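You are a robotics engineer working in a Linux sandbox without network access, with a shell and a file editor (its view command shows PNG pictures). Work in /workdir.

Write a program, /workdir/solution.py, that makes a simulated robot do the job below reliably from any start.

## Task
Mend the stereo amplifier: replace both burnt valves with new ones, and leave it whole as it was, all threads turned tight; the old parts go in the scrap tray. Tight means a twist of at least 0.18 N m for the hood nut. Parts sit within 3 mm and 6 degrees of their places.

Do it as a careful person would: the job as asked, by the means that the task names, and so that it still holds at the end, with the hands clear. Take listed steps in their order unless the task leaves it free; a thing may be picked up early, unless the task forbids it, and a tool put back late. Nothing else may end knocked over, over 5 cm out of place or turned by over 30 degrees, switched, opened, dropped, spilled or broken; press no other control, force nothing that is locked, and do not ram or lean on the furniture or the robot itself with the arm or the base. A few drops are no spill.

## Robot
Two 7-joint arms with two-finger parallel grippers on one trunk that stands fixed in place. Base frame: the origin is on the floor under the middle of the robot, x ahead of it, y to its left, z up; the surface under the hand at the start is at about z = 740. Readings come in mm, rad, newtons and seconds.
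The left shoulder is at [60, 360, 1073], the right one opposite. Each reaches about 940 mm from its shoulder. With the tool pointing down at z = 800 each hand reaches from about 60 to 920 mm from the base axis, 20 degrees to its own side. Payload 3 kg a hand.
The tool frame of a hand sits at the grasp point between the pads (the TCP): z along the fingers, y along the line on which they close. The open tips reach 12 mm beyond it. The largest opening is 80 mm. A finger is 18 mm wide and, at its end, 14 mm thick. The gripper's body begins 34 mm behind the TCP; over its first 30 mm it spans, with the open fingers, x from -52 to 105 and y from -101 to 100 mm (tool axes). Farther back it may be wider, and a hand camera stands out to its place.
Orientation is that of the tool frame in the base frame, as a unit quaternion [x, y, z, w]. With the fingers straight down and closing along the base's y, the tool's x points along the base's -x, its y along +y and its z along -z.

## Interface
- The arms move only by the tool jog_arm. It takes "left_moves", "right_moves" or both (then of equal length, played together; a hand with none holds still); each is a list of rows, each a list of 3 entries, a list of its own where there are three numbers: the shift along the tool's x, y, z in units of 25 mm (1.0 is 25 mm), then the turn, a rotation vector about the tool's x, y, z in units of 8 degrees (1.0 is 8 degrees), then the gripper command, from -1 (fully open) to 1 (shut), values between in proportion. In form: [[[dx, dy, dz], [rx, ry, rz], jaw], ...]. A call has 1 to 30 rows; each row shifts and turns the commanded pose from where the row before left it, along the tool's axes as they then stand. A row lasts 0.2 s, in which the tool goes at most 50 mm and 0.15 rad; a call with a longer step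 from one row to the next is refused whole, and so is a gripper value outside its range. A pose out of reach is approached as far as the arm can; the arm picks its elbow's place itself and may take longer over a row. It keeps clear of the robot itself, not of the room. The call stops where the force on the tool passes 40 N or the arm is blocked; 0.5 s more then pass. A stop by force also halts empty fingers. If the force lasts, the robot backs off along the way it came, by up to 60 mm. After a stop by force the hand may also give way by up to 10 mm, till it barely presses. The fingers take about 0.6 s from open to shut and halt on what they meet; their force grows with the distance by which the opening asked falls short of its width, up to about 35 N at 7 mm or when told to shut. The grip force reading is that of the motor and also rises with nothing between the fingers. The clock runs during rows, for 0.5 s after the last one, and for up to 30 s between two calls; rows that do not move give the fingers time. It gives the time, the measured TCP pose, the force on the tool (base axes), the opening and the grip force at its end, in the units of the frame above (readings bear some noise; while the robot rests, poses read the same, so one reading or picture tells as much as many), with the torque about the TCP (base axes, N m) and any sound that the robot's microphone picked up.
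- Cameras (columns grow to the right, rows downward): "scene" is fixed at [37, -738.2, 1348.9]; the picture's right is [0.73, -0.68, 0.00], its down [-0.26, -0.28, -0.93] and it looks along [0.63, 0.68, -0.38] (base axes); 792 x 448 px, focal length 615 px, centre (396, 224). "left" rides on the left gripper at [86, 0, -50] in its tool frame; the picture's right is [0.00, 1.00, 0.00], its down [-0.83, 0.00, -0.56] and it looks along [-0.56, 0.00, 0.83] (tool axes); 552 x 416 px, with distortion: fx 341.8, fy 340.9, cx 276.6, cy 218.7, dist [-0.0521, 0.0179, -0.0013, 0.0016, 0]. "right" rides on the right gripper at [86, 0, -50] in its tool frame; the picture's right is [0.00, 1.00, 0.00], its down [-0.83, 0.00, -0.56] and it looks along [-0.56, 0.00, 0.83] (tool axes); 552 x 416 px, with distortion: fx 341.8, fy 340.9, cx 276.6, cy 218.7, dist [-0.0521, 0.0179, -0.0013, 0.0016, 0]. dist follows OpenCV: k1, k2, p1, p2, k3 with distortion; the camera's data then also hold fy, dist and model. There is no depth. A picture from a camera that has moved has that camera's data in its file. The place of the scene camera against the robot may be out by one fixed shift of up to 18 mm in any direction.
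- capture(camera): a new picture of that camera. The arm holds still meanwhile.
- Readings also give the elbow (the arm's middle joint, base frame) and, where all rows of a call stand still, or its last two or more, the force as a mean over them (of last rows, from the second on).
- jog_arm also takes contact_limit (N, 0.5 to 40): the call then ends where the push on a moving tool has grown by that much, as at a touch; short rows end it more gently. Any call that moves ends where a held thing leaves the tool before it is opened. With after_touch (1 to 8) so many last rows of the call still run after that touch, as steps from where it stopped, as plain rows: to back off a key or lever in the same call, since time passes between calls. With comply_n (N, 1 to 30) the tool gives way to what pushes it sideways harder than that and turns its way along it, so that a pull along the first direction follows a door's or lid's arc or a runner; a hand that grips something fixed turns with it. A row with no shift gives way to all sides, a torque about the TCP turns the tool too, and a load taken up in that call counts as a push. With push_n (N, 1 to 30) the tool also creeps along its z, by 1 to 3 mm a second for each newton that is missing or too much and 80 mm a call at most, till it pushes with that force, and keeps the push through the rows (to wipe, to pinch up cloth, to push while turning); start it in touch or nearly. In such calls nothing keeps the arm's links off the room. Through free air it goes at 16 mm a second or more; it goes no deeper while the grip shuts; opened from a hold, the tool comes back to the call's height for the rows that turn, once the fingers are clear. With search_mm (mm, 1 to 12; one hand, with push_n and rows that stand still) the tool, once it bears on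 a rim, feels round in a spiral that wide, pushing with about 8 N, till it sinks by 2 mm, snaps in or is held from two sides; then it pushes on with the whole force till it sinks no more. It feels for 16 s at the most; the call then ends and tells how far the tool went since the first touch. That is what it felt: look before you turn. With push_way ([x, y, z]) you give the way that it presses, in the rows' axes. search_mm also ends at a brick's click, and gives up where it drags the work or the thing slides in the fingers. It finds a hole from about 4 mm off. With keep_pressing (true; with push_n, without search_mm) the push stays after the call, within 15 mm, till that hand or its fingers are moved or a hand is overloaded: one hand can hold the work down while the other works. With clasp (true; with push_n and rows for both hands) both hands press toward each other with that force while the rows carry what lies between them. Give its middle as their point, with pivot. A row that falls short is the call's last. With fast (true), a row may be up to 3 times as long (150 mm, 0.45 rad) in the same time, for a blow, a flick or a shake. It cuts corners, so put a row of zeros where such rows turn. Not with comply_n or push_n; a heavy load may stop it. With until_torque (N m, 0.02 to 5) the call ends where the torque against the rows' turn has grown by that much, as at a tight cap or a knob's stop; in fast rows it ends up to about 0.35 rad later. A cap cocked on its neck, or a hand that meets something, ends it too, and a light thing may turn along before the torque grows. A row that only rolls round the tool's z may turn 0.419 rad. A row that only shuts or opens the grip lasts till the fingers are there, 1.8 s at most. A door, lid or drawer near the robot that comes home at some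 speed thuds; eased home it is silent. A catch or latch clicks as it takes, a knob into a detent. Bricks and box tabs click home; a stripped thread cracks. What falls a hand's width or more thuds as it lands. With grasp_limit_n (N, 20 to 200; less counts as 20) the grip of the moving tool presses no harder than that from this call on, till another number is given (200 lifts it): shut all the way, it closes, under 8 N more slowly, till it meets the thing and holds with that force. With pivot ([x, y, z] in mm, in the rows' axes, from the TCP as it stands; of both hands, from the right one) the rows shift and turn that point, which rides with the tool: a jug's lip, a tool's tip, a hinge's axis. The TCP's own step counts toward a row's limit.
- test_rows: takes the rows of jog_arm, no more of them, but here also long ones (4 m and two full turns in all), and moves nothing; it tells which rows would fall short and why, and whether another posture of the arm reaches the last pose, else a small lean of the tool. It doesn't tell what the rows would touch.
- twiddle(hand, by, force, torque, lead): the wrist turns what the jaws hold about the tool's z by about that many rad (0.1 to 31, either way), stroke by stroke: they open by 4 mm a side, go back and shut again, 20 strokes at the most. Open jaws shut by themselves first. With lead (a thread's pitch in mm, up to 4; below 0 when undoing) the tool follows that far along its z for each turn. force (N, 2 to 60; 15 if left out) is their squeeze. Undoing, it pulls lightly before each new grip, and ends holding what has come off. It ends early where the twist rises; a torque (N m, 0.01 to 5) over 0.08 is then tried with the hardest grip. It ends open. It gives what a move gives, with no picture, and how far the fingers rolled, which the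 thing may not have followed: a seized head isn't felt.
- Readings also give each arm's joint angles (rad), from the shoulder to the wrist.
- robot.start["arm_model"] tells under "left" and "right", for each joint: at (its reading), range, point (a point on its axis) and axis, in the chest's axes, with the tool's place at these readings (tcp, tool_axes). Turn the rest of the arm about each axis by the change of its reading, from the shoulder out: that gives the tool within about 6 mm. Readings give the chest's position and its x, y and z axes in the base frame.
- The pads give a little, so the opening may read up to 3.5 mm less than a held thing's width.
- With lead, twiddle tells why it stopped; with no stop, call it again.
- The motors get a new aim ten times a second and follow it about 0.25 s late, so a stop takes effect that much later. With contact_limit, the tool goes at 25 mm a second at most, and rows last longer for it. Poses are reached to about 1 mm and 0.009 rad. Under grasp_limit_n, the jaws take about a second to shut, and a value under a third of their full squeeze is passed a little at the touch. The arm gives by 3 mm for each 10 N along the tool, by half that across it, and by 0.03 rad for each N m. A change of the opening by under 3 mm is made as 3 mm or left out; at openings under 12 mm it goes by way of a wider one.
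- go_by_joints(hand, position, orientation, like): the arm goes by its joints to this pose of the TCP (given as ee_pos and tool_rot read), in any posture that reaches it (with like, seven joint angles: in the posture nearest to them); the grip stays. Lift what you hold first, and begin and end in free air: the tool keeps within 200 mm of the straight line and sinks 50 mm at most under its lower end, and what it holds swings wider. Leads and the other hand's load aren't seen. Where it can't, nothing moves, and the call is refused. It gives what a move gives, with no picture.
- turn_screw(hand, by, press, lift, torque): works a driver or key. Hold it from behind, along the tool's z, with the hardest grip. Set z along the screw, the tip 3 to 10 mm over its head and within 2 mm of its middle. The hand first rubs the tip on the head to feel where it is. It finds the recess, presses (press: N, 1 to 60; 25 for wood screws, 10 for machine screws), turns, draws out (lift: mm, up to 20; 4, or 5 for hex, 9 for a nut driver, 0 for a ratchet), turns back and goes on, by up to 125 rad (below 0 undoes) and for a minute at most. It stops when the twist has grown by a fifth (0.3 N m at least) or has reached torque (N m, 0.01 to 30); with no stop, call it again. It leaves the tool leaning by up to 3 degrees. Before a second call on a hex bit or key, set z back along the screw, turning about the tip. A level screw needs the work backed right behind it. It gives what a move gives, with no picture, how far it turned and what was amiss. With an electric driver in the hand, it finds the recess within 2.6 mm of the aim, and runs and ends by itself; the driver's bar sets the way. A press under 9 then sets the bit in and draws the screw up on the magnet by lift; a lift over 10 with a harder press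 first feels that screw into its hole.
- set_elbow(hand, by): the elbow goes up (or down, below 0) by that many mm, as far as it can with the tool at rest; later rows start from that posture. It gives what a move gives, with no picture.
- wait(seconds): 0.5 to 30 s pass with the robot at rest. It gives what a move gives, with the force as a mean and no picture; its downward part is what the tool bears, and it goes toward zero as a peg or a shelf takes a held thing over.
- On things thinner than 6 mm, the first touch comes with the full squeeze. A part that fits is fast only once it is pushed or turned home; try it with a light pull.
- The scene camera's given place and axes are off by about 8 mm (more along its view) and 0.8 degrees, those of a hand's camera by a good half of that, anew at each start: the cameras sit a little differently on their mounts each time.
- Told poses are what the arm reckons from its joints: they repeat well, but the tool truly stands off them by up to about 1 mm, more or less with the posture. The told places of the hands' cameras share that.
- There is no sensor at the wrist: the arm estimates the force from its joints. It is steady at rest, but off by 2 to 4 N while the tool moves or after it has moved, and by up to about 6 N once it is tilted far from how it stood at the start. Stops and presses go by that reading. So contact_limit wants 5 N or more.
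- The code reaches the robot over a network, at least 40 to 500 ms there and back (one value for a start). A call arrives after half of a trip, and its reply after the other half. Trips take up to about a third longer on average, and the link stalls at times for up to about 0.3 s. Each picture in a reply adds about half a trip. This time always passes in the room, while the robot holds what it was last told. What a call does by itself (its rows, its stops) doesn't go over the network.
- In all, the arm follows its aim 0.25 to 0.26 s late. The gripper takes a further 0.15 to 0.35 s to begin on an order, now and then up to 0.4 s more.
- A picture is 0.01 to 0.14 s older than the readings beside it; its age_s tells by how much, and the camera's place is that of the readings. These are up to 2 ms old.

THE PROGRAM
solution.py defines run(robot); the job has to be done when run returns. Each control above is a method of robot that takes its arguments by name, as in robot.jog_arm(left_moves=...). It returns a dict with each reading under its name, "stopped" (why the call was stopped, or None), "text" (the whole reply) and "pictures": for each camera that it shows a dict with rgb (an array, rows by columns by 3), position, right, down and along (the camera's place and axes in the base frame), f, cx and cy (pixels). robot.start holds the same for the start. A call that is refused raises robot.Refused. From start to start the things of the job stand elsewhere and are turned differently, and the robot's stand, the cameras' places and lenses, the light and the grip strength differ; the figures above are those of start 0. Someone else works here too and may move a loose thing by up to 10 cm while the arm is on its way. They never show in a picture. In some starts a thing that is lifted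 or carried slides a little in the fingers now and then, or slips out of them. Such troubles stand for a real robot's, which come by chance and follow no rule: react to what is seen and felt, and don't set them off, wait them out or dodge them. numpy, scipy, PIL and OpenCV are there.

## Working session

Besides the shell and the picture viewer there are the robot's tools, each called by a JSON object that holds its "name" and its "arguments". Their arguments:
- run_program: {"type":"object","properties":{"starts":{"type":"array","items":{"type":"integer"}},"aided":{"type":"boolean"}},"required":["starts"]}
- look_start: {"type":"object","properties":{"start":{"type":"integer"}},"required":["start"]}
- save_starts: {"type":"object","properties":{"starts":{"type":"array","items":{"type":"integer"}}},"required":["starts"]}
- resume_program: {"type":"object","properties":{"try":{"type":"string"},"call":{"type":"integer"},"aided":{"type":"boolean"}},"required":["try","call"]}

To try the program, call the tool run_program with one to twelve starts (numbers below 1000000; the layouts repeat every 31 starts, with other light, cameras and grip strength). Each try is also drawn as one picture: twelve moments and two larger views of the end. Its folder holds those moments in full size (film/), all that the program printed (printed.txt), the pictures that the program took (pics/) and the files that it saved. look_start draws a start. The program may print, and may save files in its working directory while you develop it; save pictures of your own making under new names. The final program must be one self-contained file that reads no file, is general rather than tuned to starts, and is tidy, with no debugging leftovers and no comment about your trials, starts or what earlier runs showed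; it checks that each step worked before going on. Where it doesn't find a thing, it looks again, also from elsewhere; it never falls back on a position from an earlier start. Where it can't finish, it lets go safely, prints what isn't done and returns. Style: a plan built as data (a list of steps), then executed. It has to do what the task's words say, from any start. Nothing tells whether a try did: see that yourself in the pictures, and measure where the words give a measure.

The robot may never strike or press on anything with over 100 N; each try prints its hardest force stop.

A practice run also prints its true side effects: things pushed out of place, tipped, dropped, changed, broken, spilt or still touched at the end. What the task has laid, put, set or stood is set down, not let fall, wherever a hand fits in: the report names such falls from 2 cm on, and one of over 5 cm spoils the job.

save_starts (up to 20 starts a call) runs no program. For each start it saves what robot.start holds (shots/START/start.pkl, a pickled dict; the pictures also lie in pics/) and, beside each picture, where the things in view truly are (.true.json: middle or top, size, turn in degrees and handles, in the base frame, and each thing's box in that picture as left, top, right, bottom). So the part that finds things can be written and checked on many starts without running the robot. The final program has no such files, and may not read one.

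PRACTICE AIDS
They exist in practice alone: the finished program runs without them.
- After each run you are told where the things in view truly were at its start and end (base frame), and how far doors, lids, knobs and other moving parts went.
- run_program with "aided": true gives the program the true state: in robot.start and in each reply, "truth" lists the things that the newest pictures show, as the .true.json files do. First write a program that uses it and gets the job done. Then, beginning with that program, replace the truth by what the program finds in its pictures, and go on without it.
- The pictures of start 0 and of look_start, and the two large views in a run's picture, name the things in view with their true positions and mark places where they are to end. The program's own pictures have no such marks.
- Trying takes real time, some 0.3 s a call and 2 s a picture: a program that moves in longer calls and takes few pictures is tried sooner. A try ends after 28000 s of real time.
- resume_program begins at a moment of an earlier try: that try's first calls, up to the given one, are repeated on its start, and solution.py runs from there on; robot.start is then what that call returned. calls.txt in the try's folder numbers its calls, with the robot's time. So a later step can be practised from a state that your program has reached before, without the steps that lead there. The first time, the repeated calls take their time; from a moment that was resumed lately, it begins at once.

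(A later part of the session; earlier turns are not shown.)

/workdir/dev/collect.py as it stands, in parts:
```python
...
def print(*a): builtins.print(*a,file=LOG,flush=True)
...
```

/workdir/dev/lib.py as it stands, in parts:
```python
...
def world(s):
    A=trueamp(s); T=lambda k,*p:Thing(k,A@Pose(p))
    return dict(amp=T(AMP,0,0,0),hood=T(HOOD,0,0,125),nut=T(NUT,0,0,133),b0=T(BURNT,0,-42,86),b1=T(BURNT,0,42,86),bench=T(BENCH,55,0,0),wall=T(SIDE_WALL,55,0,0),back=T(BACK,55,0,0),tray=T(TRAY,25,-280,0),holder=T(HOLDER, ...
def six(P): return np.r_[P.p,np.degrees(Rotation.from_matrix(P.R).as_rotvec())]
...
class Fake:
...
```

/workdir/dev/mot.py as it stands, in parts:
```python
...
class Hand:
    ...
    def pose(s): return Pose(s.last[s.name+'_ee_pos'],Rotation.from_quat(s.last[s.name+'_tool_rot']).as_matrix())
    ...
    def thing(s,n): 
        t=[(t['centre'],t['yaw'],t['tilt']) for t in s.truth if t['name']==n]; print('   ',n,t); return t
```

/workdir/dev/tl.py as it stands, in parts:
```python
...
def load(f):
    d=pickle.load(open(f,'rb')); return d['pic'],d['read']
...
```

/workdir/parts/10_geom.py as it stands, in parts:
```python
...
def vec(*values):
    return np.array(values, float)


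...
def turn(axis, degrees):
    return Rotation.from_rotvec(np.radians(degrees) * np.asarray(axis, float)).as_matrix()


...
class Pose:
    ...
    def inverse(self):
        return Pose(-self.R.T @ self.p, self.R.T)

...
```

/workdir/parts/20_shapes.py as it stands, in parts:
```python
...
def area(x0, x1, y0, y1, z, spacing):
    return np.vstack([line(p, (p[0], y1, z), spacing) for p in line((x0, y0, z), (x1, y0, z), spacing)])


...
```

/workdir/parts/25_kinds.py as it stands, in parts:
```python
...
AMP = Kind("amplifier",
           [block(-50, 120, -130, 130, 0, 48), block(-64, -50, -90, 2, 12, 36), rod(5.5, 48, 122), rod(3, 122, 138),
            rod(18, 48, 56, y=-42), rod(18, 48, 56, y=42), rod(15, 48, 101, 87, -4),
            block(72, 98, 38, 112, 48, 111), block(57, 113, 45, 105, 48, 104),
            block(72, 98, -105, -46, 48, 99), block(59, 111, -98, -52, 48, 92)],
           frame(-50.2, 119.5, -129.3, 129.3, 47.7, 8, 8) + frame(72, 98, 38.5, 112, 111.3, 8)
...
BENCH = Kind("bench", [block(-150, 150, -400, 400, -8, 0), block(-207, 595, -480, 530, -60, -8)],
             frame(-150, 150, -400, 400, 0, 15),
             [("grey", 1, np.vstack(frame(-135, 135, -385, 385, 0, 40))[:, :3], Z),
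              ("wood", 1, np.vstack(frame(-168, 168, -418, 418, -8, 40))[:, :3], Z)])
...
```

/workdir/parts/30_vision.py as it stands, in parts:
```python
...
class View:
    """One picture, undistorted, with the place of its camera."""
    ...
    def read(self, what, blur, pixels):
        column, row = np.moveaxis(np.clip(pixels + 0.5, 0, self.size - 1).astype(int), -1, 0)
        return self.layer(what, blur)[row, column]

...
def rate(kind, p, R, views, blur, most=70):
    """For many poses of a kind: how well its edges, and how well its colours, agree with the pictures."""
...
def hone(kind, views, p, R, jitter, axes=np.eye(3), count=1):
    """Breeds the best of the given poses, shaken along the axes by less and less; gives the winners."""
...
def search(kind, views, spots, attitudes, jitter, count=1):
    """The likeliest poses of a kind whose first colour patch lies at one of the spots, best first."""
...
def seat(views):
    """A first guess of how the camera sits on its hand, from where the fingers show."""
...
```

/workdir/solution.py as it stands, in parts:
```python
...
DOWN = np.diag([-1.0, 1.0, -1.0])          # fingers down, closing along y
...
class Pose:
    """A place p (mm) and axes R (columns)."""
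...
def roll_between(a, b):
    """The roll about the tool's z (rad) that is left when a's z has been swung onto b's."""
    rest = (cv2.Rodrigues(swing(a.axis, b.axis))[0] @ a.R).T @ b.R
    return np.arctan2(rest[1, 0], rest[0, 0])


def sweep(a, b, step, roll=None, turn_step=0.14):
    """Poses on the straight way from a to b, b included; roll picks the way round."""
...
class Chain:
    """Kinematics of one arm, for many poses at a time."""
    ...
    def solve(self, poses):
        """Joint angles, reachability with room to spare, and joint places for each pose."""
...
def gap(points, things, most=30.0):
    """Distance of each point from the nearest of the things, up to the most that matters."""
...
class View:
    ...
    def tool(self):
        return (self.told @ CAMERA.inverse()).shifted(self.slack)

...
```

```bash
cd /workdir && cat > dev/t12.py <<'E'
exec(open('/workdir/dev/lib.py').read())
files=[(s,f'shots/{s}/start.pkl') for s in range(31)]+[(int(f.split('start')[1][:-1]),f) for f in glob.glob('runs/01[45]*/start.pkl')]
for s,f in files[int(sys.argv[1])::2]:
    st=pickle.load(open(f,'rb')); S={n:View(p,opening=None if n=='scene' else st[n+'_width']) for n,p in st['pictures'].items()}
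    for n in('left','right'): S[n].mount=seat([S[n]])
    V=list(S.values()); t=time.time()
    P=search(AMP,V,area(200,1000,-800,800,796,12),np.array([turn(Z,a) for a in range(-90,91,7)]),vec(10,10,0,0,0,4))[0]
    W=world(s); t1=time.time()
    p=P(area(-100,130,-260,260,0,10))
    B=hone(BENCH,V,p,np.tile(P.R,(len(p),1,1)),vec(6,6,0,0,0,1))[0]
    print(s,six(W['amp'].pose.inverse()@P)[[0,1,5]],np.ravel(rate(AMP,P.p[None],P.R[None],V,2)),six(W['bench'].pose.inverse()@B)[[0,1,5]],np.ravel(rate(BENCH,B.p[None],B.R[None],V,2)),round(time.time()-t1,1),flush=True)
E
export OMP_NUM_THREADS=1; (python dev/t12.py 0 > v/p0.txt 2>&1 & python dev/t12.py 1 > v/p1.txt 2>&1; wait); sort -n v/p0.txt v/p1.txt
```

```text
0 [ 4.07 -0.02 -0.02] [0.34 0.59] [ 1.05  2.26 -0.22] [0.63 0.79] 0.9
1 [ 2.19 -0.19 -0.28] [0.36 0.59] [-0.3  -1.67 -0.18] [0.57 0.76] 0.9
2 [-2.3   1.14  0.61] [0.39 0.59] [-3.99  1.7   0.39] [0.71 0.64] 0.8
3 [ 1.84  1.26 -0.13] [0.31 0.78] [ 1.41  0.13 -0.  ] [0.68 0.83] 0.8
4 [-2.58 -3.48  0.38] [0.42 0.64] [-6.17 -0.71 -0.05] [0.74 0.91] 0.9
5 [2.88 2.96 0.25] [0.24 0.73] [ 2.89  2.46 -0.32] [0.43 0.73] 0.9
6 [-1.07  1.14 -0.34] [0.36 0.54] [-1.18 -0.26  0.38] [0.52 0.73] 1.1
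7 [ 5.11  0.56 -0.62] [0.45 0.64] [ 3.22 -0.26 -0.35] [0.71 0.83] 1.0
8 [-3.66 -2.11  1.44] [0.41 0.61] [-3.5   0.67  0.37] [0.68 0.86] 0.9
9 [-2.07 -4.53  0.71] [0.37 0.69] [ 0.7  -4.55  0.63] [0.53 0.84] 1.0
10 [ 2.26 -0.2  -0.38] [0.39 0.61] [ 0.37 -1.84 -0.03] [0.65 0.75] 0.9
11 [-0.27 -2.34  1.06] [0.3  0.59] [-1.87 -7.88  0.02] [0.55 0.74] 0.9
12 [ 2.    5.37 -2.51] [0.28 0.47] [49.49 -4.93 -1.17] [0.37 0.61] 0.9
13 [ 0.08 -1.97  0.62] [0.29 0.47] [-0.6   0.07 -0.09] [0.46 0.63] 0.9
14 [1.27 0.05 0.73] [0.29 0.66] [0.18 0.74 0.02] [0.57 0.76] 0.9
15 [ 2.23  4.26 -1.15] [0.4  0.63] [ 0.03  0.63 -0.22] [0.69 0.83] 0.9
16 [-3.72  7.47 -1.32] [0.42 0.72] [2.96 1.79 1.16] [0.5  0.72] 0.9
17 [-1.13  1.14  0.27] [0.32 0.46] [-0.5  -0.02  0.08] [0.47 0.72] 0.9
18 [ 2.79 -1.93  0.34] [0.35 0.6 ] [ 3.46  5.2  -0.02] [0.6 0.8] 1.0
19 [ 0.8   0.04 -0.35] [0.33 0.61] [ 6.37  6.77 -1.62] [0.55 0.79] 1.0
20 [-4.14 -0.32  1.08] [0.33 0.7 ] [-6.2  -2.85  0.06] [0.65 0.78] 0.9
21 [-1.45  1.77 -0.47] [0.39 0.64] [-3.24  0.66 -0.43] [0.67 0.75] 0.9
22 [-0.36  2.29 -0.99] [0.39 0.41] [-0.42  1.32 -0.51] [0.6  0.64] 0.9
23 [-2.1  -0.25 -0.37] [0.32 0.68] [-1.99 -1.96  0.43] [0.56 0.77] 0.9
24 [ 2.88 -2.37  1.08] [0.44 0.68] [ 3.92 -1.43  0.3 ] [0.65 0.83] 0.9
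25 [-5.14 -0.86 -0.11] [0.3 0.6] [-3.59  0.12 -0.04] [0.62 0.81] 0.9
26 [-0.18 -0.91  0.13] [0.34 0.73] [ 0.55 -1.06  0.09] [0.62 0.87] 0.9
27 [ 0.96 -0.54 -0.26] [0.38 0.64] [-0.33 -4.16 -0.12] [0.7  0.84] 0.9
28 [ 1.55 -1.35 -0.16] [0.34 0.57] [ 0.26  0.4  -0.46] [0.62 0.84] 0.9
29 [-0.34  1.81  0.27] [0.32 0.49] [-1.65  1.94  0.4 ] [0.58 0.79] 1.0
30 [ 1.63 -4.93  1.  ] [0.42 0.67] [ 1.77 -3.3   0.19] [0.63 0.87] 1.0
31 [ 2.56 -3.44  0.85] [0.31 0.61] [2.2  0.84 0.01] [0.52 0.73] 0.9
32 [-1.95  1.36  0.  ] [0.35 0.71] [-2.65  1.31 -0.19] [0.73 0.89] 0.9
39 [-3.16 -1.33 -0.11] [0.4  0.66] [-4.39 -0.97 -0.09] [0.64 0.66] 0.9
39 [-3.16 -1.33 -0.11] [0.4  0.66] [-4.39 -0.97 -0.09] [0.64 0.66] 0.9
45 [-5.32  3.08 -0.47] [0.35 0.58] [-4.57 -1.96  0.13] [0.56 0.82] 0.9
49 [-0.53  2.81 -2.17] [0.3  0.49] [-2.36  5.08  0.02] [0.48 0.67] 0.9
58 [4.56 3.73 0.06] [0.33 0.64] [6.13 0.16 0.  ] [0.53 0.79] 0.9
60 [1.68 1.24 0.37] [0.3  0.62] [11.92 -0.91  0.61] [0.53 0.87] 0.9
```

```bash
cd /workdir && cat > parts/40_hand.py <<'E'


# ---------------------------------------------------------------- hands

class Trouble(Exception):
    """A step went otherwise than meant."""


class Hand:
    def __init__(self, robot, name):
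        self.robot, self.name, start = robot, name, robot.start
        self.chain = Chain(start["arm_model"][name], Pose(start["chest position"], np.transpose(start["chest axes"])))
        self.berth = Pose((380, 400 * np.sign(self.chain.shoulder[1]), 1080), DOWN)
        self.bias = np.zeros(3)                  # makes this arm's readings agree with the other's
        self.load = self.hold = None             # the held thing, and the grasp that holds it
        self.note(start)
        self.aim, self.opening, self.parked, self.calibrated = self.pose, 80, False, False
        self.mount = seat([View(start["pictures"][name], opening=self.width)])

    def note(self, reply):
        """Takes in the readings of a reply; gives the reason why its call was stopped."""
        self.reply, stopped = reply, reply.get("stopped") or ""
        self.pose = Pose(self.bias + reply[self.name + "_ee_pos"],
                         Rotation.from_quat(reply[self.name + "_tool_rot"]).as_matrix())
        self.width, self.joints = reply[self.name + "_width"], np.array(reply[self.name + "_joint angles"])
        if self.load:
            self.load.pose = self.pose @ self.hold.tool.inverse()
            if "left the tool" in stopped or self.width < self.hold.width - 8:
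                thing, self.load, self.aim = self.load, None, self.pose
                thing.known = False
                raise Trouble(f"the {thing.kind.name} slipped out of the fingers")
        return stopped

    def rows(self, poses):
        steps = [a.inverse() @ b for a, b in zip([self.aim] + poses, poses)]
        return {self.name + "_moves": [[list(s.p / 25), list(np.degrees(Rotation.from_matrix(s.R).as_rotvec()) / 8),
                                        float(1 - self.opening / 40)] for s in steps]}

    def follow(self, poses, **options):
        """Jogs through the poses; gives the reason if the arm was stopped or fell short."""
        self.parked = False
        for part in (poses[n:n + 30] for n in range(0, len(poses), 30)):
            stopped = self.note(self.robot.jog_arm(**self.rows(part), **options))
            shift, twist = apart(part[-1], self.pose)
            self.aim = self.pose if stopped or shift > 1.5 or twist > 0.8 else part[-1]
            if stopped or "push_n" not in options and (shift > 8 or twist > 4):
                return stopped or "the arm fell short"
        return ""

    def reaches(self, poses):
        """Asks the robot whether its arm would follow these poses."""
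        few = poses[::-1][::len(poses) // 30 + 1][::-1]
        return "every row is in reach" in self.robot.test_rows(**self.rows(few))["text"]

    def move(self, goal, step, **options):
        return self.follow(sweep(self.aim, goal, step), **options)

    def grip(self, opening):
        self.opening = opening
        self.follow([self.aim])

    def let_go(self, opening):
        self.load = None
        self.grip(opening)

    def press(self, force, search):
        """Presses straight down, feeling round for the hole."""
        self.follow([self.aim] * 5, push_n=force, search_mm=search, push_way=list(-self.aim.R[2]))
        self.aim = self.pose

    def twiddle(self, by, **options):
        self.load = None
        stopped = self.note(self.robot.twiddle(hand=self.name, by=by, force=25, lead=float(np.sign(by)), **options))
        self.aim, self.opening = self.pose, 0 if self.width < 30 else min(self.width, 80)
        return stopped

    def look(self):
        self.follow([self.aim] * 3)
        picture = self.robot.capture(camera=self.name)["pictures"][self.name]
        return View(picture, self.mount, self.width, self.bias)

    def route(self, stops):
        """Straight legs through the stops, each rolled the way round that the last joint allows; or None."""
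        poses = []
        for a, b in zip(stops, stops[1:]):
            short = roll_between(a, b)
            for roll in (short, short - np.sign(short) * 2 * np.pi):
                leg = sweep(a, b, 30, roll)
                q, reached, _ = self.chain.solve([a] + leg)
                if reached[1:].all() and abs(np.diff(q, axis=0)).max() < 0.6:
                    break
            else:
                return None
            poses += leg + [b]
        return poses

    def ease(self, poses, things):
        """For each pose, the cost of the arm's posture there; infinite if out of reach or too near the things."""
        q, reached, joints = self.chain.solve(poses)
        links = np.stack([joints[:, 6] + 107 * np.array([-a.axis for a in poses]), joints[:, 5],
                          0.75 * joints[:, 5] + 0.25 * joints[:, 3], (joints[:, 5] + joints[:, 3]) / 2, joints[:, 3]], 1)
        reached &= gap(links, things, 80.0).min(1) > 75
        cost = (4 * np.maximum(0.45 - q[:, 5], 0) * (0.5 + abs(q[:, 4])) + 3 * np.maximum(1.0 - q[:, 3], 0)
                + 0.3 * q[:, 4] ** 2 + 3 * np.maximum(abs(q[:, 6] - self.chain.limits[6].mean()) - 2.2, 0))
        return np.where(reached, cost, np.inf)
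E
grep -n "links = " -B3 -A3 runs/015_start39/solution.py | head -20; python - <<'E'
exec(open('/workdir/dev/lib.py').read())
h=Hand.__new__(Hand); st=Fake(0).start
c=Chain(st["arm_model"]['left'], Pose(st["chest position"], np.transpose(st["chest axes"]))); print(c.points,c.axes,c.tool.p,sep='\n'); print([k for k in st])
E
```

```text
497-    def ease(self, poses, things):
498-        """For each pose, the cost of the arm's posture there; infinite if out of reach or too near the things."""
499-        q, reached, joints = self.chain.solve(poses)
500:        links = np.stack([joints[:, 6] + 107 * np.array([-a.axis for a in poses]), joints[:, 5],
501-                          0.75 * joints[:, 5] + 0.25 * joints[:, 3], (joints[:, 5] + joints[:, 3]) / 2, joints[:, 3]], 1)
502-        reached &= gap(links, things, 80.0).min(1) > 75
503-        cost = (4 * np.maximum(0.45 - q[:, 5], 0) * (0.5 + abs(q[:, 4])) + 3 * np.maximum(1.0 - q[:, 3], 0)
[[  59.86  360.12 1073.  ]
 [  59.86  360.12 1073.  ]
 [  55.26  360.32 1389.  ]
 [ 137.66  356.46 1390.2 ]
 [ 515.76  338.71 1285.3 ]
 [ 515.76  338.71 1285.3 ]
 [ 603.67  334.64 1178.3 ]]
[[ 0.    0.   -1.  ]
 [ 0.04  1.    0.  ]
 [ 0.01 -0.   -1.  ]
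 [ 0.05  1.    0.  ]
 [-0.89  0.04  0.46]
 [ 0.05  1.    0.  ]
 [ 0.   -0.    1.  ]]
[ 603.67  334.64 1078.3 ]
['stopped', 'text', 'time_s', 'left_ee_pos', 'left_tool_rot', 'left_ft_force', 'left_wrist_torque', 'left_width', 'left_gripper_force', 'left_joint angles', 'left_elbow', 'right_ee_pos', 'right_tool_rot', 'right_ft_force', 'right_wrist_torque', 'right_width', 'right_gripper_force', 'right_joint angles', 'right_elbow', 'chest position', 'chest axes', 'pictures', 'arm_model']
```

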